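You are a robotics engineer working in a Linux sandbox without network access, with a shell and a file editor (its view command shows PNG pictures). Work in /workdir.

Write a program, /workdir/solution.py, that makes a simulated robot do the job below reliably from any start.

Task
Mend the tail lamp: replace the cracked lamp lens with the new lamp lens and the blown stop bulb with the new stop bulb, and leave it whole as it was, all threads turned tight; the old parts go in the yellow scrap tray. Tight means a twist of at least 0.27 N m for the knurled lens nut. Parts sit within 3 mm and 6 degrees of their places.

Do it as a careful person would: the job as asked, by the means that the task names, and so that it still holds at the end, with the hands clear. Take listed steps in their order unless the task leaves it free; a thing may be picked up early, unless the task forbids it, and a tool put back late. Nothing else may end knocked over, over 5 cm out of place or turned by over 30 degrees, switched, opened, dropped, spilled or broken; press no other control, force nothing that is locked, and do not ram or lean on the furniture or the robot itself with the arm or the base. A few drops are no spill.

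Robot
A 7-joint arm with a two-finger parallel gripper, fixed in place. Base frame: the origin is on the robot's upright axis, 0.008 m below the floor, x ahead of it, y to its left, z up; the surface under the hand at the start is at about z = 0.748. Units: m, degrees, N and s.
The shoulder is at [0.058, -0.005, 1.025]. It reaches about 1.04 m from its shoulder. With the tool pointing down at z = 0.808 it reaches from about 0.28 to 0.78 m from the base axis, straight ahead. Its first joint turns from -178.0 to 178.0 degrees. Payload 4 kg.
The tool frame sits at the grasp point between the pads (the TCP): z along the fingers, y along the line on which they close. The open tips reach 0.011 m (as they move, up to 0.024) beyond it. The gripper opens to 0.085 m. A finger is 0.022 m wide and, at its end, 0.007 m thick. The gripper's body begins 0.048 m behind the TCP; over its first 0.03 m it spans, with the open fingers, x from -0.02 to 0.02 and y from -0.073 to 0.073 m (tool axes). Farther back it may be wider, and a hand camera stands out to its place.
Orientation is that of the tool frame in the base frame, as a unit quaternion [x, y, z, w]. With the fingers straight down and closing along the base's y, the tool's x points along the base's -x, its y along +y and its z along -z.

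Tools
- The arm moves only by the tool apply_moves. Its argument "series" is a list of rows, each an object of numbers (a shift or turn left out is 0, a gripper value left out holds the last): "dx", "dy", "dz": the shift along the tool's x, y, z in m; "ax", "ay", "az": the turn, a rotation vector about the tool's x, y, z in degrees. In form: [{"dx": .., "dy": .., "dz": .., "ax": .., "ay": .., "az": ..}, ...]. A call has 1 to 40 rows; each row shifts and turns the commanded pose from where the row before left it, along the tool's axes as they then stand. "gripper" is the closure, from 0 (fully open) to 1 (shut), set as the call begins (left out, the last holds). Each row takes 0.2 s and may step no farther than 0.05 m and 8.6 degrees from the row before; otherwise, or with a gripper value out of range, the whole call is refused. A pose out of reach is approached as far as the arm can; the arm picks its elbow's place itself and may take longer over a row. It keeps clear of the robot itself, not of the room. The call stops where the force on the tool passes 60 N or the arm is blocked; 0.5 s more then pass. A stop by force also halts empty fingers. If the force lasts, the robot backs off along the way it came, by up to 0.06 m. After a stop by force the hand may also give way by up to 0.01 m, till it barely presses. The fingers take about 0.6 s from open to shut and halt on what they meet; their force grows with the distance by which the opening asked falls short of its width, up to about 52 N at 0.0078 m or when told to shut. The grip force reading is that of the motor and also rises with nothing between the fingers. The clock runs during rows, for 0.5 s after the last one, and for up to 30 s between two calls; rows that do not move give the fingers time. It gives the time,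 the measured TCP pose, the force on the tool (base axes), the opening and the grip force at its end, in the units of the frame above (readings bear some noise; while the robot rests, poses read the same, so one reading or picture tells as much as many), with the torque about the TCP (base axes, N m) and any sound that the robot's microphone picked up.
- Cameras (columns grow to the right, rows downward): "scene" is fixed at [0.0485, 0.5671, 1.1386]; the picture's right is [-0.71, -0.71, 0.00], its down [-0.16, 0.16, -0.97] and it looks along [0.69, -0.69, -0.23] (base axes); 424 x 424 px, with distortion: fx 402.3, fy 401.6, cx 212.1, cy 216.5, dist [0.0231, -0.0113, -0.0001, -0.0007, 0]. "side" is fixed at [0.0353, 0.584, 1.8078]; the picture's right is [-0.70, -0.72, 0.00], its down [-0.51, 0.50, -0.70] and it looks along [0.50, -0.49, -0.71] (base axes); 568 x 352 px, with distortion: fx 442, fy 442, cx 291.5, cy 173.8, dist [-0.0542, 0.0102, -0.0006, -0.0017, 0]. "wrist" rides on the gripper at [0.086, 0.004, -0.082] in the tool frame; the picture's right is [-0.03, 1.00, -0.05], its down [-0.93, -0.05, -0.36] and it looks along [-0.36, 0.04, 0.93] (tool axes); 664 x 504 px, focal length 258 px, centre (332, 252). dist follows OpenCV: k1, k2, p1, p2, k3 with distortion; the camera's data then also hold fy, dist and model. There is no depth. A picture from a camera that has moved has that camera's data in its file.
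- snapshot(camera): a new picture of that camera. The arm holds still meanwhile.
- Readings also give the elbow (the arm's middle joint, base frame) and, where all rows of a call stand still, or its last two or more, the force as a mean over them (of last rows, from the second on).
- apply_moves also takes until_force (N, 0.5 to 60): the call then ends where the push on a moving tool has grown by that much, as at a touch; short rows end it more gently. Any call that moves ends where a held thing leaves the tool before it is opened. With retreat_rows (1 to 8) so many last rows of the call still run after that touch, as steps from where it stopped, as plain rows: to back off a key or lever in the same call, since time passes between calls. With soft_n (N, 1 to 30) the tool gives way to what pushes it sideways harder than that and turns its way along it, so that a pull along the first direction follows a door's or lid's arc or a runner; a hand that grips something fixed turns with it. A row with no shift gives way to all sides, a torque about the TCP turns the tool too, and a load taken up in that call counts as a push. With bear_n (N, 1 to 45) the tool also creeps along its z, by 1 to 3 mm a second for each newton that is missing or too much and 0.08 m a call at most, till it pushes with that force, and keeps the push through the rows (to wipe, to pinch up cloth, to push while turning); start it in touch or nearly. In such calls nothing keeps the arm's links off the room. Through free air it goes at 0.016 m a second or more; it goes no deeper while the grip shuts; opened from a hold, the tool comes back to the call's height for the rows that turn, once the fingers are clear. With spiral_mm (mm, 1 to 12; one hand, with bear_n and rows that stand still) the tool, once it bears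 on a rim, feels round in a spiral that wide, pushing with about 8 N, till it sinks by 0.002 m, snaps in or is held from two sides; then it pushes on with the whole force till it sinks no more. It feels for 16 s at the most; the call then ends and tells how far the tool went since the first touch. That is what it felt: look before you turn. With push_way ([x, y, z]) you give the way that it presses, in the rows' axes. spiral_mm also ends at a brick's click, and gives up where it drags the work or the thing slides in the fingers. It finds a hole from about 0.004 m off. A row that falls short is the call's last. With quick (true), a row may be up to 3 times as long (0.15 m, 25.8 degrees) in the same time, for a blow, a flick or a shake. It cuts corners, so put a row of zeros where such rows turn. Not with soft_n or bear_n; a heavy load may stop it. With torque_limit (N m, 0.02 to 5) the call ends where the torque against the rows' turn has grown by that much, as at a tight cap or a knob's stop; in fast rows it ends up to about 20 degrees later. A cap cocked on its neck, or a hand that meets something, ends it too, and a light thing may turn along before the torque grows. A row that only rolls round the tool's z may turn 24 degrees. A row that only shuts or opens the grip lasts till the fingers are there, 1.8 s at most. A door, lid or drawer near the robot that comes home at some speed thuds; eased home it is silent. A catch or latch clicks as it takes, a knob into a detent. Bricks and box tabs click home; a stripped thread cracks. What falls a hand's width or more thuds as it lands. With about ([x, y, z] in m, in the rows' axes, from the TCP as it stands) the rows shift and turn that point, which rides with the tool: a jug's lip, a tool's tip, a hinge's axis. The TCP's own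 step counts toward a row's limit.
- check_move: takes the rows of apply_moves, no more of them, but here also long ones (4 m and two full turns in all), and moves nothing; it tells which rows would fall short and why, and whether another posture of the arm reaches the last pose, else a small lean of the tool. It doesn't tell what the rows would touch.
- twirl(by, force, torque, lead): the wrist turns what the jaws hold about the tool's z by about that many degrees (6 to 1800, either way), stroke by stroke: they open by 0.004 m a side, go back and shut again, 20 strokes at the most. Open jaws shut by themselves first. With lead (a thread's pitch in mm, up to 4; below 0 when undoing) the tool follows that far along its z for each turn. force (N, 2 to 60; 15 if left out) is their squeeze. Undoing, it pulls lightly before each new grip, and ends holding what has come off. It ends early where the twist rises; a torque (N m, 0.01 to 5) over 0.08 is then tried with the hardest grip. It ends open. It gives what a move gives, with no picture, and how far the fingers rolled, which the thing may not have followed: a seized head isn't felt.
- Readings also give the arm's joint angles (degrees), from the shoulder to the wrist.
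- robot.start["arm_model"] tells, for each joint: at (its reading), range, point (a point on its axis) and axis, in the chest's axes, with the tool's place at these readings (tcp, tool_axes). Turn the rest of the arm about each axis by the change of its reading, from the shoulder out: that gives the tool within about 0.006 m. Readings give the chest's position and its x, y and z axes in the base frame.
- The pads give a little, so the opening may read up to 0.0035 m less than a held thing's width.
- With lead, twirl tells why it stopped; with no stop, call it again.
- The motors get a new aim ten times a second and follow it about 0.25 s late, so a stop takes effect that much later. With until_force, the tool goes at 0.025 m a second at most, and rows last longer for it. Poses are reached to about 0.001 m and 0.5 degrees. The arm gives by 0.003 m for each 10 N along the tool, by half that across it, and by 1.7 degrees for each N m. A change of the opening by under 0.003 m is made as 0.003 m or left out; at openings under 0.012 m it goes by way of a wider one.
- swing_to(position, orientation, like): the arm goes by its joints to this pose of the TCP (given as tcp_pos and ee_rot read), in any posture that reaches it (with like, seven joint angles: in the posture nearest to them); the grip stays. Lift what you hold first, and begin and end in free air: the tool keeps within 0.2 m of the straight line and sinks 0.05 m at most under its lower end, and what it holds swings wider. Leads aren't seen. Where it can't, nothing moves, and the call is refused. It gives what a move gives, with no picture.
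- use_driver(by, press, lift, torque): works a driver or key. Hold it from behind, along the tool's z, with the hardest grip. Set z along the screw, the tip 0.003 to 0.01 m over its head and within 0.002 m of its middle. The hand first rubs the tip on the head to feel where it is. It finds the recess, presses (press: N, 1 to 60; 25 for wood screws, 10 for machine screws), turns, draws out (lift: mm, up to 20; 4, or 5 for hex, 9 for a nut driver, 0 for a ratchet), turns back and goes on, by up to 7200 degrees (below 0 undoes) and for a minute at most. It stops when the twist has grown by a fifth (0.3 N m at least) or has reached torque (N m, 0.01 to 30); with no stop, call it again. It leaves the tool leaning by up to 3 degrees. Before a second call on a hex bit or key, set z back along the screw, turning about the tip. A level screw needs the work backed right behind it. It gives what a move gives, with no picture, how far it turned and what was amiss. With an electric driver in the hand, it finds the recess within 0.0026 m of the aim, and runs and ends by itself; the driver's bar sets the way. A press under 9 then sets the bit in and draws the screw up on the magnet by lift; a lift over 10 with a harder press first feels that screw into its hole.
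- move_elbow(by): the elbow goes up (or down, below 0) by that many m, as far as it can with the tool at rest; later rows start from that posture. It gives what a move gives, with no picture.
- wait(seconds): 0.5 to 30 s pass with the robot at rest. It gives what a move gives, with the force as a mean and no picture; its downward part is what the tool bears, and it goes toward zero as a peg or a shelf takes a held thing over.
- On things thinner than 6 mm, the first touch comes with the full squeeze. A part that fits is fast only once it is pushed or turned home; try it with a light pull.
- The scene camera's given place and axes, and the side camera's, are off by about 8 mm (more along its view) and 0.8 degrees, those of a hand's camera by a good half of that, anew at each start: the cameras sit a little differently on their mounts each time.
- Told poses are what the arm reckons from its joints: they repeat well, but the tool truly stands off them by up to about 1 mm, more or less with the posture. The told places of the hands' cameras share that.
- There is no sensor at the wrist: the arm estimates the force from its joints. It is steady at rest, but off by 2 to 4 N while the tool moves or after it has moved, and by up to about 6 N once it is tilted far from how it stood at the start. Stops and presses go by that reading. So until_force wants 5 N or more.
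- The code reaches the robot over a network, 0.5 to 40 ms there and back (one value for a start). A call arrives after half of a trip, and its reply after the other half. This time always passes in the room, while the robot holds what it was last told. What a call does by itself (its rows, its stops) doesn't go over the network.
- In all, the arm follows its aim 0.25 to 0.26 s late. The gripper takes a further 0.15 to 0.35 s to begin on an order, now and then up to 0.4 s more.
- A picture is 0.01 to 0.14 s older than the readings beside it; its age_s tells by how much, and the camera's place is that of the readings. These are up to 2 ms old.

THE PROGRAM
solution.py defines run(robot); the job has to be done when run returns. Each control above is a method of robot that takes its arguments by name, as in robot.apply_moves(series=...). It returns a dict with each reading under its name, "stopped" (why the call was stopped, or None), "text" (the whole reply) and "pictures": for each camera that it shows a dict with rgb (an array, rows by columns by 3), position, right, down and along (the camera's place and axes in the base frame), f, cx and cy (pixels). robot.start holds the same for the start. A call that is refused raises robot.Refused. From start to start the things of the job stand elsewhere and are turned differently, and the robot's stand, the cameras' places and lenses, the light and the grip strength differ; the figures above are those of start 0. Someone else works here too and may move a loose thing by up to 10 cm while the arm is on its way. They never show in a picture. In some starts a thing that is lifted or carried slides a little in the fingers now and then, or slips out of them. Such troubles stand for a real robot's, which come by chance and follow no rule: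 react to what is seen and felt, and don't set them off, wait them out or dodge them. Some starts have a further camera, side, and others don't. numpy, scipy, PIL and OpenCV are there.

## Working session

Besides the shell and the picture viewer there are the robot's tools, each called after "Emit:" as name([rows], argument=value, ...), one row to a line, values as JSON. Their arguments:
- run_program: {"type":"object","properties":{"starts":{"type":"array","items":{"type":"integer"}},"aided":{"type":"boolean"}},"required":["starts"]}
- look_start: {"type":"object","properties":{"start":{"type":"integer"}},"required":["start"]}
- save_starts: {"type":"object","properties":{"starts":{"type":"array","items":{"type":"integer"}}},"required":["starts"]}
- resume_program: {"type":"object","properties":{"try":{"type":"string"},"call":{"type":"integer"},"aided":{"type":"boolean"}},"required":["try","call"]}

Start 0 reads:
t: 0.0
tcp_pos: [0.45, 0.1394, 1.0604]
ee_rot: [0.0, 1.0, 0.0, 0.0]
force: [-0.2, 0.1, 0.3]
ft_torque: [-0.01, -0.04, 0.0]
grip_width: 0.0851
grasp_force: 0.0
joint angles: [-18.4, 23.1, -55.9, 85.5, 19.2, 81.6, 141.8]
elbow: [0.2089, -0.0581, 1.414]
chest position: [-0.0, -0.0, 1.0248]
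chest axes: [[1.0, 0.0, 0.0], [0.0, 1.0, 0.0], [0.0, 0.0, 1.0]]
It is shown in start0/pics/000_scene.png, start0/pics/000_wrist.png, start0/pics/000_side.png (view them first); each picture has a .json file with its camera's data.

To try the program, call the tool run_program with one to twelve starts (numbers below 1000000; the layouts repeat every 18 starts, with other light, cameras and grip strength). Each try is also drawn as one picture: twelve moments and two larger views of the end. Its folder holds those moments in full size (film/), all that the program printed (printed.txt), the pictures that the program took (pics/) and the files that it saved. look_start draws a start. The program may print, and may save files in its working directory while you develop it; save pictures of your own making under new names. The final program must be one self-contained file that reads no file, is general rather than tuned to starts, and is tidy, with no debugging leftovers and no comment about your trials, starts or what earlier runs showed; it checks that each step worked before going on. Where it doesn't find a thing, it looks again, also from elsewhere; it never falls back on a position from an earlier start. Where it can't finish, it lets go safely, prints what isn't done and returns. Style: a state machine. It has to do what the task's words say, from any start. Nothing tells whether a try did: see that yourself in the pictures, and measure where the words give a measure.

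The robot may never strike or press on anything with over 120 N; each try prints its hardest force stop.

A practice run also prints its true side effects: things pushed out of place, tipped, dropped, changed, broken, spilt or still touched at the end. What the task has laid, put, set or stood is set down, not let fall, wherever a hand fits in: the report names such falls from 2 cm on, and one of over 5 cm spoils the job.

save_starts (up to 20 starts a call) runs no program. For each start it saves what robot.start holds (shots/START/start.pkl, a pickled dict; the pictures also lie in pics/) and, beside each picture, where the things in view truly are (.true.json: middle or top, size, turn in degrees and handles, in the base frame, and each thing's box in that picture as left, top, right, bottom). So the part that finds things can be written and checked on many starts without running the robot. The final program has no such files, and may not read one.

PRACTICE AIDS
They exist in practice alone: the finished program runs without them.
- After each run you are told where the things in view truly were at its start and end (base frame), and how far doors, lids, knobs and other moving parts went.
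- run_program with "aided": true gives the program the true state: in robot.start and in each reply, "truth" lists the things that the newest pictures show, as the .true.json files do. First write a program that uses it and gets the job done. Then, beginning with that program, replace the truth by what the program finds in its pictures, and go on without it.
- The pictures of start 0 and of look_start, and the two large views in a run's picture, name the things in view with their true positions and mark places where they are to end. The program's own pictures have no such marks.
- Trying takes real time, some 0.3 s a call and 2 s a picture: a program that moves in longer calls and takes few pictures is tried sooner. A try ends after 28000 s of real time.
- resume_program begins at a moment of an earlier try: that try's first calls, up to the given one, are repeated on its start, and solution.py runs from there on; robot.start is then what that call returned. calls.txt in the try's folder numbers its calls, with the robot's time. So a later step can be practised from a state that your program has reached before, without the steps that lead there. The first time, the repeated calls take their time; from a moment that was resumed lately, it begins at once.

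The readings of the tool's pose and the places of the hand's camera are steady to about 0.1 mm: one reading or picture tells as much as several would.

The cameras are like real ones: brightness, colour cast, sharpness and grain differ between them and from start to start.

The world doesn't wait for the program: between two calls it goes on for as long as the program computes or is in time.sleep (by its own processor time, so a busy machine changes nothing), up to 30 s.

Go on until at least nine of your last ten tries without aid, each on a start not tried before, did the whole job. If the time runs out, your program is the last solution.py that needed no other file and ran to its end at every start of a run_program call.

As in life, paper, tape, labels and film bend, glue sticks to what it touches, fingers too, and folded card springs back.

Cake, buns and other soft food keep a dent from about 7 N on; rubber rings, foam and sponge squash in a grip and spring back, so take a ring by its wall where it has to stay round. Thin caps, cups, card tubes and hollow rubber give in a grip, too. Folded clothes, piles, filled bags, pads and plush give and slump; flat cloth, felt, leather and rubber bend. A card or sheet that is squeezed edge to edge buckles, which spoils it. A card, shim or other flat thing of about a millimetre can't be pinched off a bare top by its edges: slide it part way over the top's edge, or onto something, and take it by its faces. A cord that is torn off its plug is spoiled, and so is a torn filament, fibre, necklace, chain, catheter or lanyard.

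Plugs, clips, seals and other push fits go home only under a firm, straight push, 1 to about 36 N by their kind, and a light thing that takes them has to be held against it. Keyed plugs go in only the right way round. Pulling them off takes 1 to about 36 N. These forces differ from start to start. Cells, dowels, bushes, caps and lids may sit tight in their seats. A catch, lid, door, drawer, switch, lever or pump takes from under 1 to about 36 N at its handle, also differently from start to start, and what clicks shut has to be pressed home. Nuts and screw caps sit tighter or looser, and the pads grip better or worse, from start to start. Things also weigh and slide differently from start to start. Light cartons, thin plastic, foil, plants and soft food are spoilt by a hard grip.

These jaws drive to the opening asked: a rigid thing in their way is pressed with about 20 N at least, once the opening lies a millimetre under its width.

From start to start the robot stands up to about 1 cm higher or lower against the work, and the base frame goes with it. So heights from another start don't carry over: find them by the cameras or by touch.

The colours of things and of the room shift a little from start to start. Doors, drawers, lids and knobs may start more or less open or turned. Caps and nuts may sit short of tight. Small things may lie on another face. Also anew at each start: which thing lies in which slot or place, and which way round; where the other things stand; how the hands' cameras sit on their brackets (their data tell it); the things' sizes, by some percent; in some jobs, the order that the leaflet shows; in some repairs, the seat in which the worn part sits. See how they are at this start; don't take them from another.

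```bash
cd /workdir; ls -laR . | head -50; cat start0/pics/*.json
```

```text
.:
total 16
drwxr-xr-x  4 agent agent 4096 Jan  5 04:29 .
drwxr-xr-x 22 root  root  4096 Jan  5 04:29 ..
drwxr-xr-x  2 agent agent 4096 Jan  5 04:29 pics
drwxr-xr-x  3 agent agent 4096 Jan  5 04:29 start0

./pics:
total 8
drwxr-xr-x 2 agent agent 4096 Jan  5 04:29 .
drwxr-xr-x 4 agent agent 4096 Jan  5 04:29 ..

./start0:
total 12
drwxr-xr-x 3 agent agent 4096 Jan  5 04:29 .
drwxr-xr-x 4 agent agent 4096 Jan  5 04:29 ..
drwxr-xr-x 2 agent agent 4096 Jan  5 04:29 pics

./start0/pics:
total 1048
drwxr-xr-x 2 agent agent   4096 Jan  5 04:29 .
drwxr-xr-x 3 agent agent   4096 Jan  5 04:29 ..
-rw-r--r-- 1 agent agent    278 Jan  1  1970 000_scene.json
-rw-r--r-- 1 agent agent 261396 Jan  1  1970 000_scene.png
-rw-r--r-- 1 agent agent    278 Jan  1  1970 000_side.json
-rw-r--r-- 1 agent agent 288490 Jan  1  1970 000_side.png
-rw-r--r-- 1 agent agent    196 Jan  1  1970 000_wrist.json
-rw-r--r-- 1 agent agent 497292 Jan  1  1970 000_wrist.png
{"position": [0.0485, 0.5671, 1.1386], "right": [-0.7064, -0.7078, 0.0], "down": [-0.1649, 0.1645, -0.9725], "along": [0.6883, -0.687, -0.2329], "f": 402.3, "cx": 212.1, "cy": 216.5, "fy": 401.6, "dist": [0.0231, -0.0113, -0.0001, -0.0007, 0], "model": "radial", "age_s": 0.058}{"position": [0.0353, 0.584, 1.8078], "right": [-0.6958, -0.7183, 0.0], "down": [-0.5133, 0.4972, -0.6995], "along": [0.5024, -0.4867, -0.7146], "f": 442.0, "cx": 291.5, "cy": 173.8, "fy": 442.0, "dist": [-0.0542, 0.0102, -0.0006, -0.0017, 0], "model": "radial", "age_s": 0.056}{"position": [0.3639, 0.1442, 1.1446], "right": [0.0336, 0.998, 0.052], "down": [0.9313, -0.0503, 0.3605], "along": [0.3625, 0.0363, -0.9313], "f": 258.2, "cx": 332.0, "cy": 252.0, "age_s": 0.038}
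```

View /workdir/start0/pics/000_scene.png

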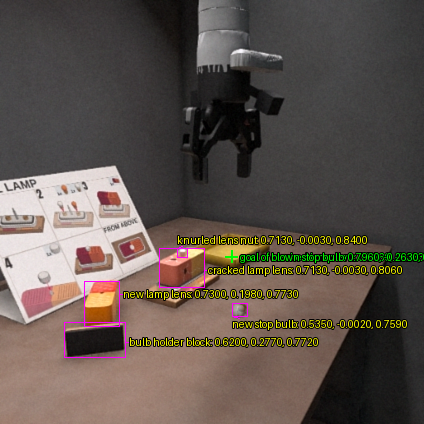

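View /workdir/start0/pics/000_wrist.png

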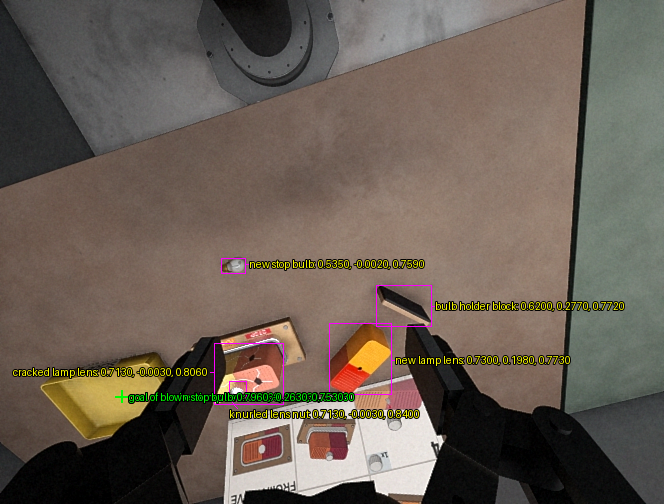

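View /workdir/start0/pics/000_side.png

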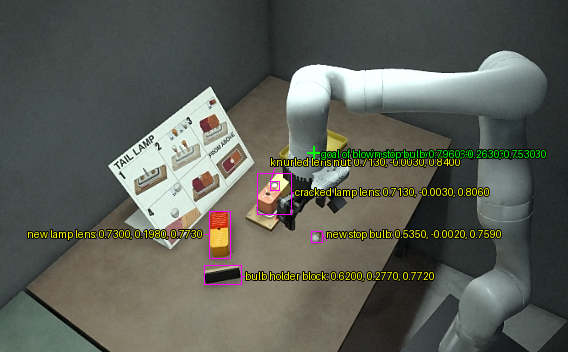

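Emit:
save_starts(starts=[0,1,2,3,4,5,6,7,8,9,10,11,12,13,14,15,16,17])

```text
shots/0: start.pkl, pics/000_scene.true.json, pics/000_wrist.true.json, pics/000_side.true.json
shots/1: start.pkl, pics/000_scene.true.json, pics/000_wrist.true.json, pics/000_side.true.json
shots/2: start.pkl, pics/000_scene.true.json, pics/000_wrist.true.json, pics/000_side.true.json
shots/3: start.pkl, pics/000_scene.true.json, pics/000_wrist.true.json, pics/000_side.true.json
shots/4: start.pkl, pics/000_scene.true.json, pics/000_wrist.true.json, pics/000_side.true.json
shots/5: start.pkl, pics/000_scene.true.json, pics/000_wrist.true.json, pics/000_side.true.json
shots/6: start.pkl, pics/000_scene.true.json, pics/000_wrist.true.json, pics/000_side.true.json
shots/7: start.pkl, pics/000_scene.true.json, pics/000_wrist.true.json, pics/000_side.true.json
shots/8: start.pkl, pics/000_scene.true.json, pics/000_wrist.true.json, pics/000_side.true.json
shots/9: start.pkl, pics/000_scene.true.json, pics/000_wrist.true.json, pics/000_side.true.json
shots/10: start.pkl, pics/000_scene.true.json, pics/000_wrist.true.json, pics/000_side.true.json
shots/11: start.pkl, pics/000_scene.true.json, pics/000_wrist.true.json, pics/000_side.true.json
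shots/12: start.pkl, pics/000_scene.true.json, pics/000_wrist.true.json, pics/000_side.true.json
shots/13: start.pkl, pics/000_scene.true.json, pics/000_wrist.true.json, pics/000_side.true.json
shots/14: start.pkl, pics/000_scene.true.json, pics/000_wrist.true.json, pics/000_side.true.json
shots/15: start.pkl, pics/000_scene.true.json, pics/000_wrist.true.json, pics/000_side.true.json
shots/16: start.pkl, pics/000_scene.true.json, pics/000_wrist.true.json, pics/000_side.true.json
shots/17: start.pkl, pics/000_scene.true.json, pics/000_wrist.true.json, pics/000_side.true.json
```

```bash
cd /workdir; ls shots/0 shots/0/pics; cat shots/0/pics/*.true.json; python3 -c "
import pickle
s=pickle.load(open('shots/0/start.pkl','rb'))
for k,v in s.items():
    if k=='pictures':
        for c,p in v.items(): print(c,{a:(b if a!='rgb' else b.shape) for a,b in p.items()})
    else: print(k,v)
"; nproc; free -g; python3 -V; pip list 2>/dev/null
```

```text
shots/0:
pics
start.pkl

shots/0/pics:
000_scene.json
000_scene.png
000_scene.true.json
000_side.json
000_side.png
000_side.true.json
000_wrist.json
000_wrist.png
000_wrist.true.json
{"time_s": 0.0, "things": [{"name": "new lamp lens", "centre": [0.73, 0.198, 0.773], "size": [0.125, 0.051, 0.05], "yaw": 142.0, "tilt": 0, "foot_top_z": [0.748, 0.799], "box": [84, 281, 119, 326]}, {"name": "new stop bulb", "centre": [0.535, -0.002, 0.759], "size": [0.024, 0.024, 0.038], "yaw": -139.0, "tilt": 81, "foot_top_z": [0.741, 0.776], "box": [232, 303, 247, 316]}, {"name": "knurled lens nut", "centre": [0.713, -0.003, 0.84], "size": [0.024, 0.024, 0.018], "yaw": -76.0, "tilt": 0, "foot_top_z": [0.831, 0.849], "box": [177, 248, 187, 257]}, {"name": "cracked lamp lens", "centre": [0.713, -0.003, 0.806], "size": [0.125, 0.051, 0.05], "yaw": -76.0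, "tilt": 0, "foot_top_z": [0.781, 0.831], "box": [159, 248, 204, 287]}, {"name": "yellow scrap tray", "top": [0.796, -0.263, 0.753], "size": [0.197, 0.145], "yaw": -80.0}, {"name": "bulb holder block", "centre": [0.62, 0.277, 0.772], "size": [0.095, 0.047, 0.012], "yaw": -122.0, "tilt": 90, "foot_top_z": [0.748, 0.796], "box": [64, 322, 125, 357]}]}{"time_s": 0.0, "things": [{"name": "new lamp lens", "centre": [0.73, 0.198, 0.773], "size": [0.125, 0.051, 0.05], "yaw": 142.0, "tilt": 0, "foot_top_z": [0.748, 0.799], "box": [209, 211, 230, 258]}, {"name": "new stop bulb", "centre": [0.535, -0.002, 0.759], "size": [0.024, 0.024, 0.038], "yaw": -139.0, "tilt": 81, "foot_top_z": [0.741, 0.776], "box": [311, 231, 322, 242]}, {"name": "knurled lens nut", "centre": [0.713, -0.003, 0.84], "size": [0.024, 0.024, 0.018], "yaw": -76.0, "tilt": 0, "foot_top_z": [0.831, 0.849], "box": [270, 181, 279, 190]}, {"name": "cracked lamp lens", "centre": [0.713, -0.003, 0.806], "size": [0.125, 0.051, 0.05], "yaw": -76.0, "tilt": 0, "foot_top_z": [0.781, 0.831], "box": [257, 173, 291, 214]}, {"name": "yellow scrap tray", "top": [0.796, -0.263, 0.753], "size": [0.197, 0.145], "yaw": -80.0}, {"name": "bulb holder block", "centre": [0.62, 0.277, 0.772], "size": [0.095, 0.047, 0.012], "yaw": -122.0, "tilt": 90, "foot_top_z": [0.748, 0.796], "box": [204, 265, 241, 284]}]}{"time_s": 0.0, "things": [{"name": "new lamp lens", "centre": [0.73, 0.198, 0.773], "size": [0.125, 0.051, 0.05], "yaw": 142.0, "tilt": 0, "foot_top_z": [0.748, 0.799], "box": [329, 323, 391, 394]}, {"name": "new stop bulb", "centre": [0.535, -0.002, 0.759], "size": [0.024, 0.024, 0.038], "yaw": -139.0, "tilt": 81, "foot_top_z": [0.741, 0.776], "box": [221, 258, 245, 273]}, {"name": "knurled lens nut", "centre": [0.713, -0.003, 0.84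], "size": [0.024, 0.024, 0.018], "yaw": -76.0, "tilt": 0, "foot_top_z": [0.831, 0.849], "box": [229, 381, 246, 399]}, {"name": "cracked lamp lens", "centre": [0.713, -0.003, 0.806], "size": [0.125, 0.051, 0.05], "yaw": -76.0, "tilt": 0, "foot_top_z": [0.781, 0.831], "box": [214, 343, 283, 404]}, {"name": "yellow scrap tray", "top": [0.796, -0.263, 0.753], "size": [0.197, 0.145], "yaw": -80.0}, {"name": "bulb holder block", "centre": [0.62, 0.277, 0.772], "size": [0.095, 0.047, 0.012], "yaw": -122.0, "tilt": 90, "foot_top_z": [0.748, 0.796], "box": [376, 285, 431, 326]}]}stopped None
text t: 0.0
tcp_pos: [0.45, 0.1394, 1.0604]
ee_rot: [0.0, 1.0, 0.0, 0.0]
force: [-0.2, 0.1, 0.3]
ft_torque: [-0.01, -0.04, 0.0]
grip_width: 0.0851
grasp_force: 0.0
joint angles: [-18.4, 23.1, -55.9, 85.5, 19.2, 81.6, 141.8]
elbow: [0.2089, -0.0581, 1.414]
chest position: [-0.0, -0.0, 1.0248]
chest axes: [[1.0, 0.0, 0.0], [0.0, 1.0, 0.0], [0.0, 0.0, 1.0]]
t 0.0
tcp_pos [0.45, 0.1394, 1.0604]
ee_rot [0.0, 1.0, 0.0, 0.0]
force [-0.2, 0.1, 0.3]
ft_torque [-0.01, -0.04, 0.0]
grip_width 0.0851
grasp_force 0.0
joint angles [-18.4, 23.1, -55.9, 85.5, 19.2, 81.6, 141.8]
elbow [0.2089, -0.0581, 1.414]
chest position [-0.0, -0.0, 1.0248]
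chest axes [[1.0, 0.0, 0.0], [0.0, 1.0, 0.0], [0.0, 0.0, 1.0]]
scene {'position': array([0.0485, 0.5671, 1.1386]), 'right': array([-0.7064, -0.7078,  0.    ]), 'down': array([-0.1649,  0.1645, -0.9725]), 'along': array([ 0.6883, -0.687 , -0.2329]), 'f': 402.3, 'cx': 212.1, 'cy': 216.5, 'fy': 401.6, 'dist': array([ 0.0231, -0.0113, -0.0001, -0.0007,  0.    ]), 'model': 'radial', 'age_s': 0.058, 'rgb': (424, 424, 3)}
wrist {'position': array([0.3639, 0.1442, 1.1446]), 'right': array([0.0336, 0.998 , 0.052 ]), 'down': array([ 0.9313, -0.0503,  0.3605]), 'along': array([ 0.3625,  0.0363, -0.9313]), 'f': 258.2, 'cx': 332.0, 'cy': 252.0, 'age_s': 0.038, 'rgb': (504, 664, 3)}
side {'position': array([0.0353, 0.584 , 1.8078]), 'right': array([-0.6958, -0.7183,  0.    ]), 'down': array([-0.5133,  0.4972, -0.6995]), 'along': array([ 0.5024, -0.4867, -0.7146]), 'f': 442.0, 'cx': 291.5, 'cy': 173.8, 'fy': 442.0, 'dist': array([-0.0542,  0.0102, -0.0006, -0.0017,  0.    ]), 'model': 'radial', 'age_s': 0.056, 'rgb': (352, 568, 3)}
arm_model {'at': [-18.38, 23.08, -55.94, 85.48, 19.16, 81.57, 141.77], 'range': [[-175.0, 175.0], [-126.0, 126.0], [-175.0, 175.0], [2.0, 145.0], [-175.0, 175.0], [-117.0, 117.0], [-175.0, 175.0]], 'point': [[0.06, 0.0, -0.1284], [0.0583, -0.0051, 0.0], [0.1345, -0.0372, 0.1935], [0.2093, -0.0582, 0.3892], [0.3678, 0.0743, 0.3607], [0.45, 0.1392, 0.3452], [0.4499, 0.1394, 0.1778]], 'axis': [[0.0, 0.0, 1.0], [0.3153, 0.949, 0.0], [-0.372, 0.1236, -0.92], [-0.5467, 0.7718, 0.3247], [-0.7771, -0.6121, 0.1464], [-0.6188, 0.7856, 0.0], [-0.0002, -0.0001, 1.0]], 'slides': [False, False, False, False, False, False, False], 'tcp': [0.45, 0.1394, 0.0357], 'tool_axes': [[-1.0, 0.0, -0.0002], [0.0, 1.0, 0.0001], [0.0002, 0.0001, -1.0]]}
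2
               total        used        free      shared  buff/cache   available
Mem:               3           0           3           0           0           3
Swap:              0           0           0
Python 3.13.15
```

```bash
cd /workdir; cat > dump.py <<'E'
import json,glob,pickle,sys
for s in sorted(int(d.split('/')[1]) for d in glob.glob('shots/*')):
    if len(sys.argv)>1 and s<int(sys.argv[1]): continue
    th={}
    for f in glob.glob(f'shots/{s}/pics/*.true.json'):
        for t in json.load(open(f))['things']: th[t['name']]=t
    st=pickle.load(open(f'shots/{s}/start.pkl','rb'))
    print('==',s,st['tcp_pos'],st['ee_rot'],st['joint angles'],list(st['pictures']), st['pictures']['wrist']['f'])
    for n in sorted(th):
        t=th[n]; print('  ',n,{k:v for k,v in t.items() if k not in('name','box')})
E
python3 dump.py; python3 -c "
import cv2,numpy as np,scipy
print(cv2.__version__,np.__version__,scipy.__version__)
for k in range(3):
    ims=[cv2.imread(f'shots/{s}/pics/000_wrist.png') for s in range(6*k,6*k+6)]
    cv2.imwrite(f'pics/w{k}.png',np.vstack([np.hstack(ims[:3]),np.hstack(ims[3:])]))
"
```

```text
== 0 [0.45, 0.1394, 1.0604] [0.0, 1.0, 0.0, 0.0] [-18.4, 23.1, -55.9, 85.5, 19.2, 81.6, 141.8] ['scene', 'wrist', 'side'] 258.2
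   bulb holder block {'centre': [0.62, 0.277, 0.772], 'size': [0.095, 0.047, 0.012], 'yaw': -122.0, 'tilt': 90, 'foot_top_z': [0.748, 0.796]}
   cracked lamp lens {'centre': [0.713, -0.003, 0.806], 'size': [0.125, 0.051, 0.05], 'yaw': -76.0, 'tilt': 0, 'foot_top_z': [0.781, 0.831]}
   knurled lens nut {'centre': [0.713, -0.003, 0.84], 'size': [0.024, 0.024, 0.018], 'yaw': -76.0, 'tilt': 0, 'foot_top_z': [0.831, 0.849]}
   new lamp lens {'centre': [0.73, 0.198, 0.773], 'size': [0.125, 0.051, 0.05], 'yaw': 142.0, 'tilt': 0, 'foot_top_z': [0.748, 0.799]}
   new stop bulb {'centre': [0.535, -0.002, 0.759], 'size': [0.024, 0.024, 0.038], 'yaw': -139.0, 'tilt': 81, 'foot_top_z': [0.741, 0.776]}
   yellow scrap tray {'top': [0.796, -0.263, 0.753], 'size': [0.197, 0.145], 'yaw': -80.0}
== 1 [0.4432, 0.1743, 1.0496] [0.0, 1.0, 0.0, 0.0] [-9.0, 22.4, -48.7, 86.0, 16.9, 79.3, 139.4] ['scene', 'wrist', 'side'] 255.5
   bulb holder block {'centre': [0.54, 0.179, 0.753], 'size': [0.093, 0.046, 0.012], 'yaw': -87.0, 'tilt': 0, 'foot_top_z': [0.747, 0.759]}
   cracked lamp lens {'centre': [0.659, -0.078, 0.803], 'size': [0.122, 0.05, 0.049], 'yaw': -87.0, 'tilt': 0, 'foot_top_z': [0.778, 0.827]}
   knurled lens nut {'centre': [0.659, -0.078, 0.837], 'size': [0.023, 0.023, 0.018], 'yaw': -87.0, 'tilt': 0, 'foot_top_z': [0.827, 0.846]}
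   new lamp lens {'centre': [0.835, 0.233, 0.771], 'size': [0.122, 0.05, 0.049], 'yaw': 38.0, 'tilt': 0, 'foot_top_z': [0.747, 0.796]}
   new stop bulb {'centre': [0.712, 0.047, 0.757], 'size': [0.023, 0.023, 0.037], 'yaw': 91.0, 'tilt': 81, 'foot_top_z': [0.74, 0.774]}
   yellow scrap tray {'top': [0.687, -0.323, 0.751], 'size': [0.186, 0.159], 'yaw': -95.0}
== 2 [0.1354, 0.3504, 1.0926] [0.001, 1.0, -0.001, 0.0] [77.3, 6.5, -0.4, 91.0, 0.0, 82.7, 102.2] ['scene', 'wrist', 'side'] 278.3
   cracked lamp lens {'centre': [0.561, 0.457, 0.799], 'size': [0.122, 0.05, 0.049], 'yaw': -41.0, 'tilt': 0, 'foot_top_z': [0.775, 0.824]}
   knurled lens nut {'centre': [0.561, 0.457, 0.833], 'size': [0.023, 0.023, 0.018], 'yaw': -41.0, 'tilt': 0, 'foot_top_z': [0.824, 0.842]}
   new lamp lens {'centre': [0.391, 0.265, 0.768], 'size': [0.122, 0.05, 0.049], 'yaw': -51.0, 'tilt': 0, 'foot_top_z': [0.743, 0.792]}
   new stop bulb {'centre': [0.66, 0.25, 0.753], 'size': [0.023, 0.023, 0.037], 'yaw': -26.0, 'tilt': 81, 'foot_top_z': [0.737, 0.77]}
   yellow scrap tray {'top': [0.771, 0.28, 0.748], 'size': [0.199, 0.157], 'yaw': -57.0}
== 3 [0.4281, 0.2662, 1.012] [-0.001, 1.0, 0.0, 0.0] [21.4, 23.2, -21.2, 85.4, 8.5, 73.0, 136.6] ['scene', 'wrist', 'side'] 259.5
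   bulb holder block {'centre': [0.655, 0.04, 0.754], 'size': [0.094, 0.047, 0.012], 'yaw': -80.0, 'tilt': 90, 'foot_top_z': [0.73, 0.777]}
   cracked lamp lens {'centre': [0.679, -0.151, 0.787], 'size': [0.124, 0.051, 0.05], 'yaw': -104.0, 'tilt': 0, 'foot_top_z': [0.762, 0.812]}
   knurled lens nut {'centre': [0.679, -0.151, 0.821], 'size': [0.023, 0.023, 0.018], 'yaw': -104.0, 'tilt': 0, 'foot_top_z': [0.812, 0.83]}
   new lamp lens {'centre': [0.811, 0.03, 0.755], 'size': [0.124, 0.051, 0.05], 'yaw': -90.0, 'tilt': 0, 'foot_top_z': [0.73, 0.78]}
   new stop bulb {'centre': [0.543, -0.018, 0.74], 'size': [0.023, 0.023, 0.038], 'yaw': 70.0, 'tilt': 81, 'foot_top_z': [0.723, 0.757]}
   yellow scrap tray {'top': [0.618, -0.408, 0.735], 'size': [0.177, 0.156], 'yaw': -89.0}
== 4 [0.4214, 0.184, 1.0947] [0.001, 1.0, -0.001, 0.0] [-0.6, 16.3, -37.5, 81.9, 9.9, 85.2, 143.3] ['scene', 'wrist', 'side'] 301.7
   bulb holder block {'centre': [0.598, 0.196, 0.755], 'size': [0.096, 0.048, 0.013], 'yaw': -28.0, 'tilt': 0, 'foot_top_z': [0.749, 0.762]}
   cracked lamp lens {'centre': [0.723, -0.072, 0.807], 'size': [0.127, 0.052, 0.051], 'yaw': -78.0, 'tilt': 0, 'foot_top_z': [0.782, 0.833]}
   knurled lens nut {'centre': [0.723, -0.072, 0.842], 'size': [0.024, 0.024, 0.019], 'yaw': -78.0, 'tilt': 0, 'foot_top_z': [0.833, 0.852]}
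   new lamp lens {'centre': [0.751, 0.14, 0.775], 'size': [0.127, 0.052, 0.051], 'yaw': -122.0, 'tilt': 0, 'foot_top_z': [0.749, 0.8]}
   new stop bulb {'centre': [0.592, -0.13, 0.76], 'size': [0.024, 0.024, 0.039], 'yaw': -87.0, 'tilt': 81, 'foot_top_z': [0.742, 0.777]}
   yellow scrap tray {'top': [0.779, -0.333, 0.753], 'size': [0.19, 0.161], 'yaw': -91.0}
== 5 [0.1564, 0.4323, 1.0533] [0.0, 1.0, 0.0, 0.0] [73.7, 18.8, -5.1, 82.4, 1.7, 78.9, 101.1] ['scene', 'wrist', 'side'] 252.9
   bulb holder block {'centre': [0.449, 0.432, 0.747], 'size': [0.097, 0.048, 0.013], 'yaw': 130.0, 'tilt': 180, 'foot_top_z': [0.741, 0.754]}
   cracked lamp lens {'centre': [0.622, 0.306, 0.8], 'size': [0.128, 0.052, 0.051], 'yaw': -52.0, 'tilt': 0, 'foot_top_z': [0.774, 0.825]}
   knurled lens nut {'centre': [0.622, 0.306, 0.835], 'size': [0.024, 0.024, 0.019], 'yaw': -52.0, 'tilt': 0, 'foot_top_z': [0.825, 0.844]}
   new lamp lens {'centre': [0.418, 0.59, 0.767], 'size': [0.128, 0.052, 0.051], 'yaw': 162.0, 'tilt': 0, 'foot_top_z': [0.741, 0.792]}
   new stop bulb {'centre': [0.585, 0.478, 0.752], 'size': [0.024, 0.024, 0.039], 'yaw': -10.0, 'tilt': 81, 'foot_top_z': [0.734, 0.769]}
   yellow scrap tray {'top': [0.796, 0.1, 0.745], 'size': [0.205, 0.162], 'yaw': -38.0}
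== 6 [0.2039, 0.316, 1.1105] [-0.001, 1.0, 0.0, 0.0] [64.9, 4.6, -0.4, 89.8, 0.0, 85.6, 114.8] ['scene', 'wrist', 'side'] 294.2
   cracked lamp lens {'centre': [0.674, 0.226, 0.795], 'size': [0.129, 0.053, 0.052], 'yaw': -52.0, 'tilt': 0, 'foot_top_z': [0.769, 0.821]}
   knurled lens nut {'centre': [0.674, 0.226, 0.83], 'size': [0.025, 0.025, 0.019], 'yaw': -52.0, 'tilt': 0, 'foot_top_z': [0.821, 0.84]}
   new lamp lens {'centre': [0.706, 0.336, 0.761], 'size': [0.129, 0.053, 0.052], 'yaw': -63.0, 'tilt': 0, 'foot_top_z': [0.736, 0.787]}
   new stop bulb {'centre': [0.575, 0.289, 0.746], 'size': [0.024, 0.024, 0.04], 'yaw': -29.0, 'tilt': 81, 'foot_top_z': [0.728, 0.764]}
   yellow scrap tray {'top': [0.866, 0.021, 0.74], 'size': [0.205, 0.146], 'yaw': -47.0}
== 7 [0.3145, -0.3358, 1.079] [-0.001, 1.0, 0.0, 0.0] [-50.2, 15.0, 3.8, 82.8, -1.0, 82.2, -125.9] ['scene', 'wrist', 'side'] 244.3
   cracked lamp lens {'centre': [0.642, -0.246, 0.796], 'size': [0.13, 0.053, 0.052], 'yaw': -97.0, 'tilt': 0, 'foot_top_z': [0.77, 0.822]}
   knurled lens nut {'centre': [0.642, -0.246, 0.831], 'size': [0.025, 0.025, 0.019], 'yaw': -97.0, 'tilt': 0, 'foot_top_z': [0.822, 0.841]}
   new lamp lens {'centre': [0.753, -0.134, 0.762], 'size': [0.13, 0.053, 0.052], 'yaw': 71.0, 'tilt': 0, 'foot_top_z': [0.736, 0.788]}
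   new stop bulb {'centre': [0.555, -0.32, 0.747], 'size': [0.025, 0.025, 0.04], 'yaw': -147.0, 'tilt': 81, 'foot_top_z': [0.729, 0.765]}
   yellow scrap tray {'top': [0.639, -0.496, 0.74], 'size': [0.187, 0.161], 'yaw': -102.0}
== 8 [0.2602, 0.354, 1.0471] [0.0, 1.0, 0.0, 0.0] [57.9, 14.2, -3.1, 89.9, 0.8, 76.0, 118.9] ['scene', 'wrist', 'side'] 302.8
   bulb holder block {'centre': [0.456, 0.486, 0.743], 'size': [0.1, 0.05, 0.013], 'yaw': 7.0, 'tilt': 0, 'foot_top_z': [0.737, 0.75]}
   cracked lamp lens {'centre': [0.603, 0.376, 0.797], 'size': [0.132, 0.054, 0.053], 'yaw': -43.0, 'tilt': 0, 'foot_top_z': [0.771, 0.824]}
   knurled lens nut {'centre': [0.603, 0.376, 0.833], 'size': [0.025, 0.025, 0.019], 'yaw': -43.0, 'tilt': 0, 'foot_top_z': [0.824, 0.843]}
   new lamp lens {'centre': [0.52, 0.25, 0.763], 'size': [0.132, 0.054, 0.053], 'yaw': -91.0, 'tilt': 0, 'foot_top_z': [0.737, 0.79]}
   new stop bulb {'centre': [0.517, 0.554, 0.748], 'size': [0.025, 0.025, 0.04], 'yaw': 116.0, 'tilt': 81, 'foot_top_z': [0.73, 0.766]}
   yellow scrap tray {'top': [0.797, 0.211, 0.741], 'size': [0.179, 0.156], 'yaw': -45.0}
== 9 [0.458, -0.0566, 1.0656] [0.0, 1.0, 0.0, 0.0] [-139.7, -41.8, -81.3, 86.7, -41.8, 98.2, -126.0] ['scene', 'wrist', 'side'] 255.9
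   cracked lamp lens {'centre': [0.7, -0.003, 0.793], 'size': [0.127, 0.052, 0.051], 'yaw': -83.0, 'tilt': 0, 'foot_top_z': [0.768, 0.819]}
   knurled lens nut {'centre': [0.7, -0.003, 0.828], 'size': [0.024, 0.024, 0.019], 'yaw': -83.0, 'tilt': 0, 'foot_top_z': [0.819, 0.838]}
   new lamp lens {'centre': [0.656, 0.369, 0.761], 'size': [0.127, 0.052, 0.051], 'yaw': 42.0, 'tilt': 0, 'foot_top_z': [0.735, 0.786]}
   new stop bulb {'centre': [0.554, -0.021, 0.746], 'size': [0.024, 0.024, 0.039], 'yaw': -166.0, 'tilt': 81, 'foot_top_z': [0.728, 0.763]}
   yellow scrap tray {'top': [0.764, -0.287, 0.739], 'size': [0.201, 0.146], 'yaw': -76.0}
== 10 [0.4295, -0.0717, 1.1157] [0.0, 1.0, 0.0, 0.0] [48.6, 29.4, 97.9, 86.1, -29.4, 97.3, -133.5] ['scene', 'wrist', 'side'] 298.5
   bulb holder block {'centre': [0.629, 0.052, 0.75], 'size': [0.094, 0.047, 0.012], 'yaw': -142.0, 'tilt': 0, 'foot_top_z': [0.744, 0.756]}
   cracked lamp lens {'centre': [0.641, -0.224, 0.801], 'size': [0.124, 0.051, 0.05], 'yaw': -98.0, 'tilt': 0, 'foot_top_z': [0.776, 0.826]}
   knurled lens nut {'centre': [0.641, -0.224, 0.835], 'size': [0.023, 0.023, 0.018], 'yaw': -98.0, 'tilt': 0, 'foot_top_z': [0.826, 0.844]}
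   new lamp lens {'centre': [0.738, -0.014, 0.769], 'size': [0.124, 0.051, 0.05], 'yaw': 78.0, 'tilt': 0, 'foot_top_z': [0.744, 0.794]}
   new stop bulb {'centre': [0.69, -0.111, 0.754], 'size': [0.023, 0.023, 0.038], 'yaw': 83.0, 'tilt': 81, 'foot_top_z': [0.737, 0.772]}
   yellow scrap tray {'top': [0.622, -0.487, 0.748], 'size': [0.197, 0.161], 'yaw': -83.0}
== 11 [0.1562, 0.3906, 1.0128] [-0.001, 1.0, 0.001, 0.0] [76.3, 14.8, 0.4, 95.6, -0.1, 69.6, 104.3] ['scene', 'wrist', 'side'] 296.2
   bulb holder block {'centre': [0.429, 0.463, 0.736], 'size': [0.097, 0.049, 0.013], 'yaw': -68.0, 'tilt': 0, 'foot_top_z': [0.73, 0.743]}
   cracked lamp lens {'centre': [0.614, 0.326, 0.789], 'size': [0.128, 0.052, 0.051], 'yaw': -54.0, 'tilt': 0, 'foot_top_z': [0.763, 0.814]}
   knurled lens nut {'centre': [0.614, 0.326, 0.824], 'size': [0.024, 0.024, 0.019], 'yaw': -54.0, 'tilt': 0, 'foot_top_z': [0.814, 0.833]}
   new lamp lens {'centre': [0.399, 0.265, 0.756], 'size': [0.128, 0.052, 0.051], 'yaw': -82.0, 'tilt': 0, 'foot_top_z': [0.73, 0.781]}
   new stop bulb {'centre': [0.534, 0.535, 0.741], 'size': [0.024, 0.024, 0.039], 'yaw': 85.0, 'tilt': 81, 'foot_top_z': [0.723, 0.758]}
   yellow scrap tray {'top': [0.799, 0.136, 0.734], 'size': [0.179, 0.162], 'yaw': -71.0}
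== 12 [0.4028, -0.2555, 1.0889] [0.0, 1.0, 0.0, 0.001] [-21.8, 16.0, 20.9, 80.5, -5.7, 84.5, -137.6] ['scene', 'wrist', 'side'] 289.5
   cracked lamp lens {'centre': [0.666, -0.137, 0.804], 'size': [0.126, 0.052, 0.051], 'yaw': -85.0, 'tilt': 0, 'foot_top_z': [0.779, 0.829]}
   knurled lens nut {'centre': [0.666, -0.137, 0.839], 'size': [0.024, 0.024, 0.019], 'yaw': -85.0, 'tilt': 0, 'foot_top_z': [0.829, 0.848]}
   new lamp lens {'centre': [0.756, -0.008, 0.772], 'size': [0.126, 0.052, 0.051], 'yaw': 83.0, 'tilt': 0, 'foot_top_z': [0.746, 0.797]}
   new stop bulb {'centre': [0.511, 0.03, 0.757], 'size': [0.024, 0.024, 0.039], 'yaw': 35.0, 'tilt': 81, 'foot_top_z': [0.739, 0.774]}
   yellow scrap tray {'top': [0.726, -0.395, 0.75], 'size': [0.191, 0.159], 'yaw': -86.0}
== 13 [-0.0147, -0.4593, 1.0372] [0.0, 1.0, 0.0, 0.0] [-99.4, 22.1, 0.1, 80.3, 0.0, 77.5, -80.6] ['scene', 'wrist', 'side'] 253.4
   cracked lamp lens {'centre': [0.496, -0.534, 0.806], 'size': [0.126, 0.052, 0.051], 'yaw': -123.0, 'tilt': 0, 'foot_top_z': [0.78, 0.831]}
   knurled lens nut {'centre': [0.496, -0.534, 0.84], 'size': [0.024, 0.024, 0.019], 'yaw': -123.0, 'tilt': 0, 'foot_top_z': [0.831, 0.85]}
   new lamp lens {'centre': [0.608, -0.44, 0.773], 'size': [0.126, 0.052, 0.051], 'yaw': -68.0, 'tilt': 0, 'foot_top_z': [0.748, 0.799]}
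   new stop bulb {'centre': [0.486, -0.394, 0.758], 'size': [0.024, 0.024, 0.039], 'yaw': -130.0, 'tilt': 81, 'foot_top_z': [0.741, 0.776]}
   yellow scrap tray {'top': [0.375, -0.761, 0.752], 'size': [0.177, 0.145], 'yaw': -128.0}
== 14 [0.0624, 0.4333, 1.0972] [0.0, 1.0, 0.001, 0.0] [91.7, 16.3, 3.0, 77.6, -0.9, 86.0, 91.3] ['scene', 'wrist', 'side'] 303.1
   cracked lamp lens {'centre': [0.582, 0.426, 0.793], 'size': [0.129, 0.053, 0.052], 'yaw': -38.0, 'tilt': 0, 'foot_top_z': [0.767, 0.819]}
   knurled lens nut {'centre': [0.582, 0.426, 0.828], 'size': [0.024, 0.024, 0.019], 'yaw': -38.0, 'tilt': 0, 'foot_top_z': [0.819, 0.838]}
   new lamp lens {'centre': [0.46, 0.601, 0.76], 'size': [0.129, 0.053, 0.052], 'yaw': 120.0, 'tilt': 0, 'foot_top_z': [0.734, 0.785]}
   new stop bulb {'centre': [0.442, 0.426, 0.744], 'size': [0.024, 0.024, 0.039], 'yaw': -133.0, 'tilt': 81, 'foot_top_z': [0.727, 0.762]}
   yellow scrap tray {'top': [0.789, 0.276, 0.738], 'size': [0.176, 0.145], 'yaw': -28.0}
== 15 [0.4464, 0.257, 1.0799] [0.001, 1.0, 0.0, 0.0] [22.8, 22.1, -16.7, 73.7, 6.2, 85.1, 141.1] ['scene', 'wrist', 'side'] 265.5
   bulb holder block {'centre': [0.561, 0.18, 0.739], 'size': [0.097, 0.049, 0.013], 'yaw': -108.0, 'tilt': 180, 'foot_top_z': [0.732, 0.745]}
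   cracked lamp lens {'centre': [0.666, 0.02, 0.791], 'size': [0.128, 0.053, 0.052], 'yaw': -80.0, 'tilt': 0, 'foot_top_z': [0.766, 0.817]}
   knurled lens nut {'centre': [0.666, 0.02, 0.827], 'size': [0.024, 0.024, 0.019], 'yaw': -80.0, 'tilt': 0, 'foot_top_z': [0.817, 0.836]}
   new lamp lens {'centre': [0.728, 0.375, 0.758], 'size': [0.128, 0.053, 0.052], 'yaw': 139.0, 'tilt': 0, 'foot_top_z': [0.732, 0.784]}
   new stop bulb {'centre': [0.693, 0.233, 0.743], 'size': [0.024, 0.024, 0.039], 'yaw': 58.0, 'tilt': 81, 'foot_top_z': [0.725, 0.761]}
   yellow scrap tray {'top': [0.75, -0.214, 0.737], 'size': [0.205, 0.151], 'yaw': -81.0}
== 16 [0.0263, 0.3754, 1.0911] [0.0, 1.0, 0.0, 0.0] [94.2, 8.9, -0.8, 88.4, 0.1, 82.7, 85.0] ['scene', 'wrist', 'side'] 301.6
   bulb holder block {'centre': [0.087, 0.623, 0.755], 'size': [0.095, 0.047, 0.012], 'yaw': -152.0, 'tilt': 180, 'foot_top_z': [0.749, 0.761]}
   cracked lamp lens {'centre': [0.317, 0.597, 0.806], 'size': [0.125, 0.051, 0.05], 'yaw': -30.0, 'tilt': 0, 'foot_top_z': [0.781, 0.831]}
   knurled lens nut {'centre': [0.317, 0.597, 0.84], 'size': [0.024, 0.024, 0.019], 'yaw': -30.0, 'tilt': 0, 'foot_top_z': [0.831, 0.85]}
   new lamp lens {'centre': [0.007, 0.795, 0.774], 'size': [0.125, 0.051, 0.05], 'yaw': 63.0, 'tilt': 0, 'foot_top_z': [0.749, 0.799]}
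   new stop bulb {'centre': [0.21, 0.676, 0.759], 'size': [0.024, 0.024, 0.038], 'yaw': 20.0, 'tilt': 81, 'foot_top_z': [0.742, 0.776]}
   yellow scrap tray {'top': [0.557, 0.477, 0.752], 'size': [0.179, 0.159], 'yaw': -34.0}
== 17 [0.3916, 0.2407, 1.1088] [0.0, 1.0, 0.0, 0.0] [28.7, 13.6, -9.4, 79.5, 2.2, 87.1, 142.0] ['scene', 'wrist', 'side'] 271.5
   bulb holder block {'centre': [0.441, 0.432, 0.738], 'size': [0.097, 0.049, 0.013], 'yaw': -52.0, 'tilt': 0, 'foot_top_z': [0.732, 0.745]}
   cracked lamp lens {'centre': [0.652, 0.271, 0.791], 'size': [0.128, 0.053, 0.052], 'yaw': -59.0, 'tilt': 0, 'foot_top_z': [0.765, 0.817]}
   knurled lens nut {'centre': [0.652, 0.271, 0.826], 'size': [0.024, 0.024, 0.019], 'yaw': -59.0, 'tilt': 0, 'foot_top_z': [0.817, 0.836]}
   new lamp lens {'centre': [0.66, 0.406, 0.758], 'size': [0.128, 0.053, 0.052], 'yaw': -59.0, 'tilt': 0, 'foot_top_z': [0.732, 0.784]}
   new stop bulb {'centre': [0.528, 0.351, 0.743], 'size': [0.024, 0.024, 0.039], 'yaw': -36.0, 'tilt': 81, 'foot_top_z': [0.725, 0.76]}
   yellow scrap tray {'top': [0.797, 0.062, 0.736], 'size': [0.206, 0.144], 'yaw': -75.0}
4.12.0 2.3.5 1.16.1
```

View /workdir/pics/w0.png

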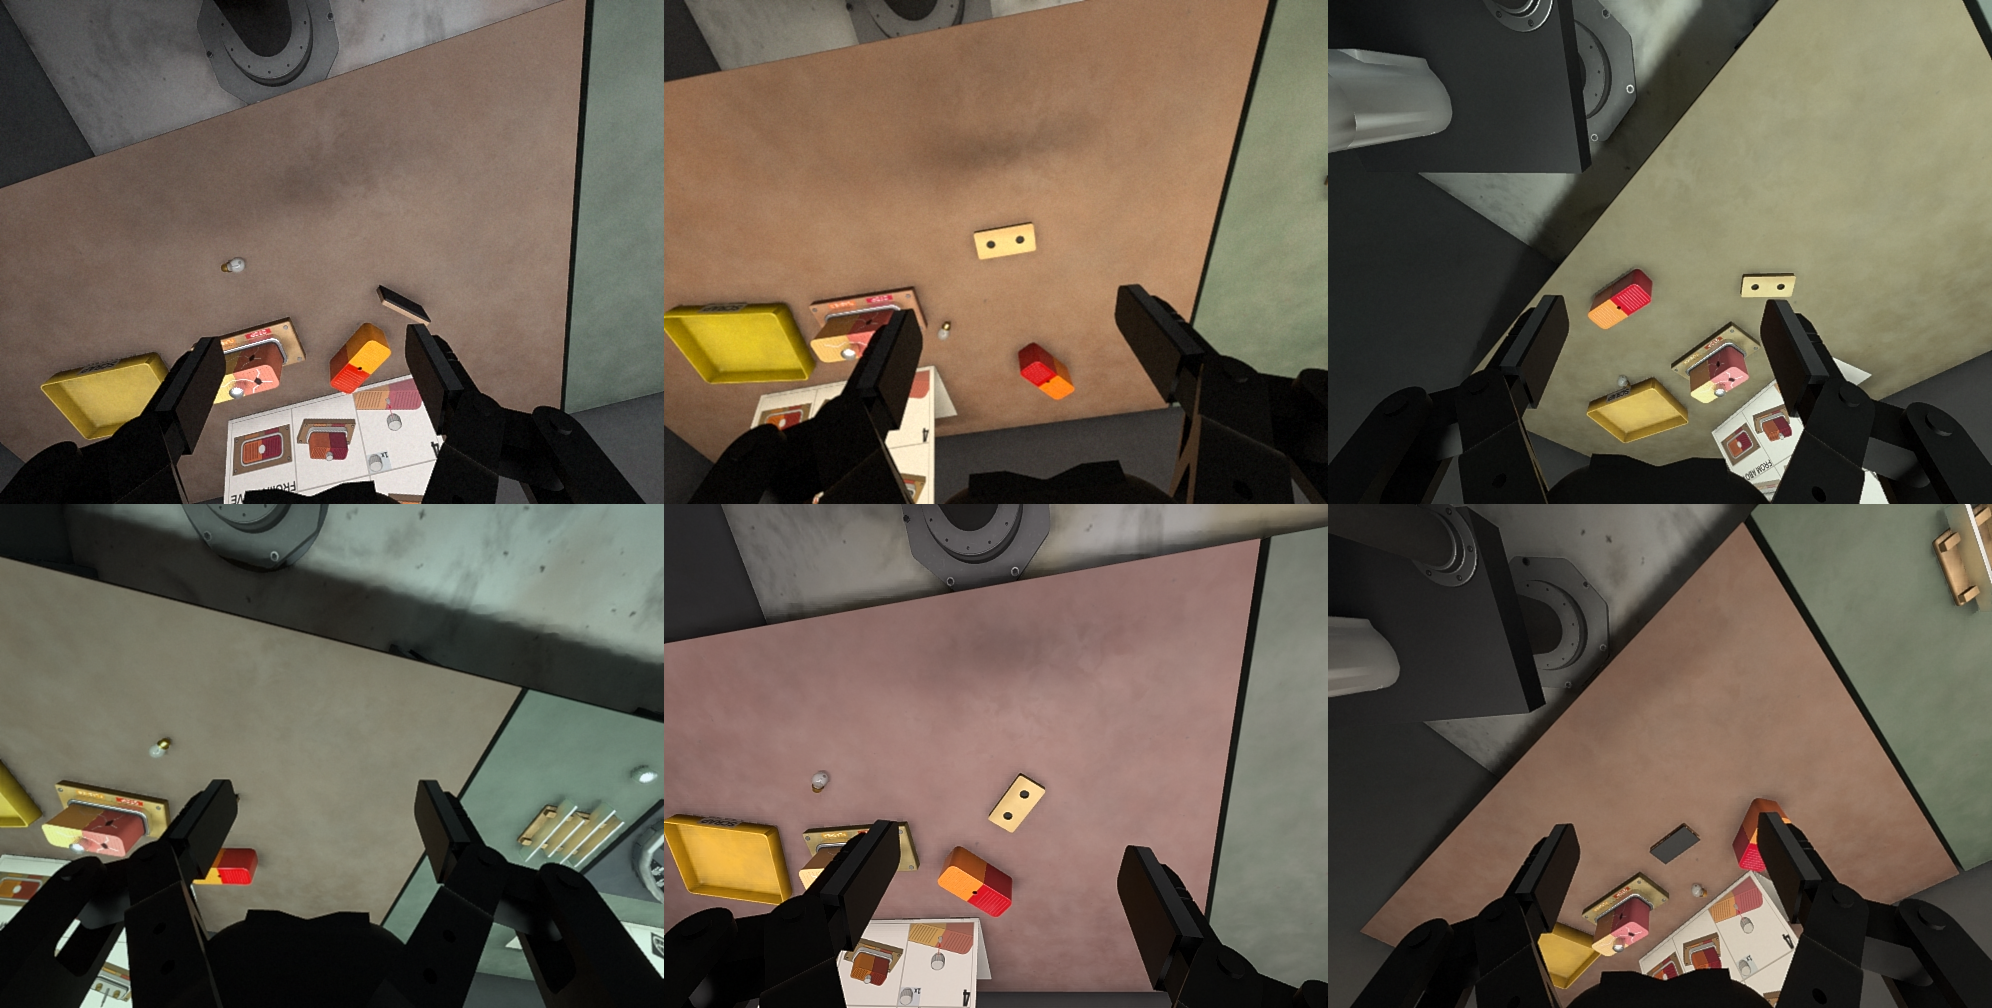

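```bash
cd /workdir; python3 -c "
import cv2,numpy as np
ims=[cv2.imread(f'shots/{s}/pics/000_scene.png') for s in range(18)]
print([i.shape for i in ims])
ims=[cv2.resize(i,(330,330)) for i in ims]
cv2.imwrite('pics/sc.png',np.vstack([np.hstack(ims[6*k:6*k+6]) for k in range(3)]))
ims=[cv2.imread(f'shots/{s}/pics/000_side.png') for s in range(18)]
print([i.shape for i in ims])
ims=[cv2.resize(i,(400,248)) for i in ims]+[np.zeros((248,400,3),np.uint8)]*2
cv2.imwrite('pics/si.png',np.vstack([np.hstack(ims[5*k:5*k+5]) for k in range(4)]))
print([cv2.imread(f'shots/{s}/pics/000_wrist.png').shape for s in range(18)])
"
```

```text
[(424, 424, 3), (424, 424, 3), (424, 424, 3), (424, 424, 3), (424, 424, 3), (424, 424, 3), (424, 424, 3), (424, 424, 3), (424, 424, 3), (424, 424, 3), (424, 424, 3), (424, 424, 3), (424, 424, 3), (424, 424, 3), (424, 424, 3), (424, 424, 3), (424, 424, 3), (424, 424, 3)]
[(352, 568, 3), (352, 568, 3), (352, 568, 3), (352, 568, 3), (352, 568, 3), (352, 568, 3), (352, 568, 3), (352, 568, 3), (352, 568, 3), (352, 568, 3), (352, 568, 3), (352, 568, 3), (352, 568, 3), (352, 568, 3), (352, 568, 3), (352, 568, 3), (352, 568, 3), (352, 568, 3)]
[(504, 664, 3), (504, 664, 3), (504, 664, 3), (504, 664, 3), (504, 664, 3), (504, 664, 3), (504, 664, 3), (504, 664, 3), (504, 664, 3), (504, 664, 3), (504, 664, 3), (504, 664, 3), (504, 664, 3), (504, 664, 3), (504, 664, 3), (504, 664, 3), (504, 664, 3), (504, 664, 3)]
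```

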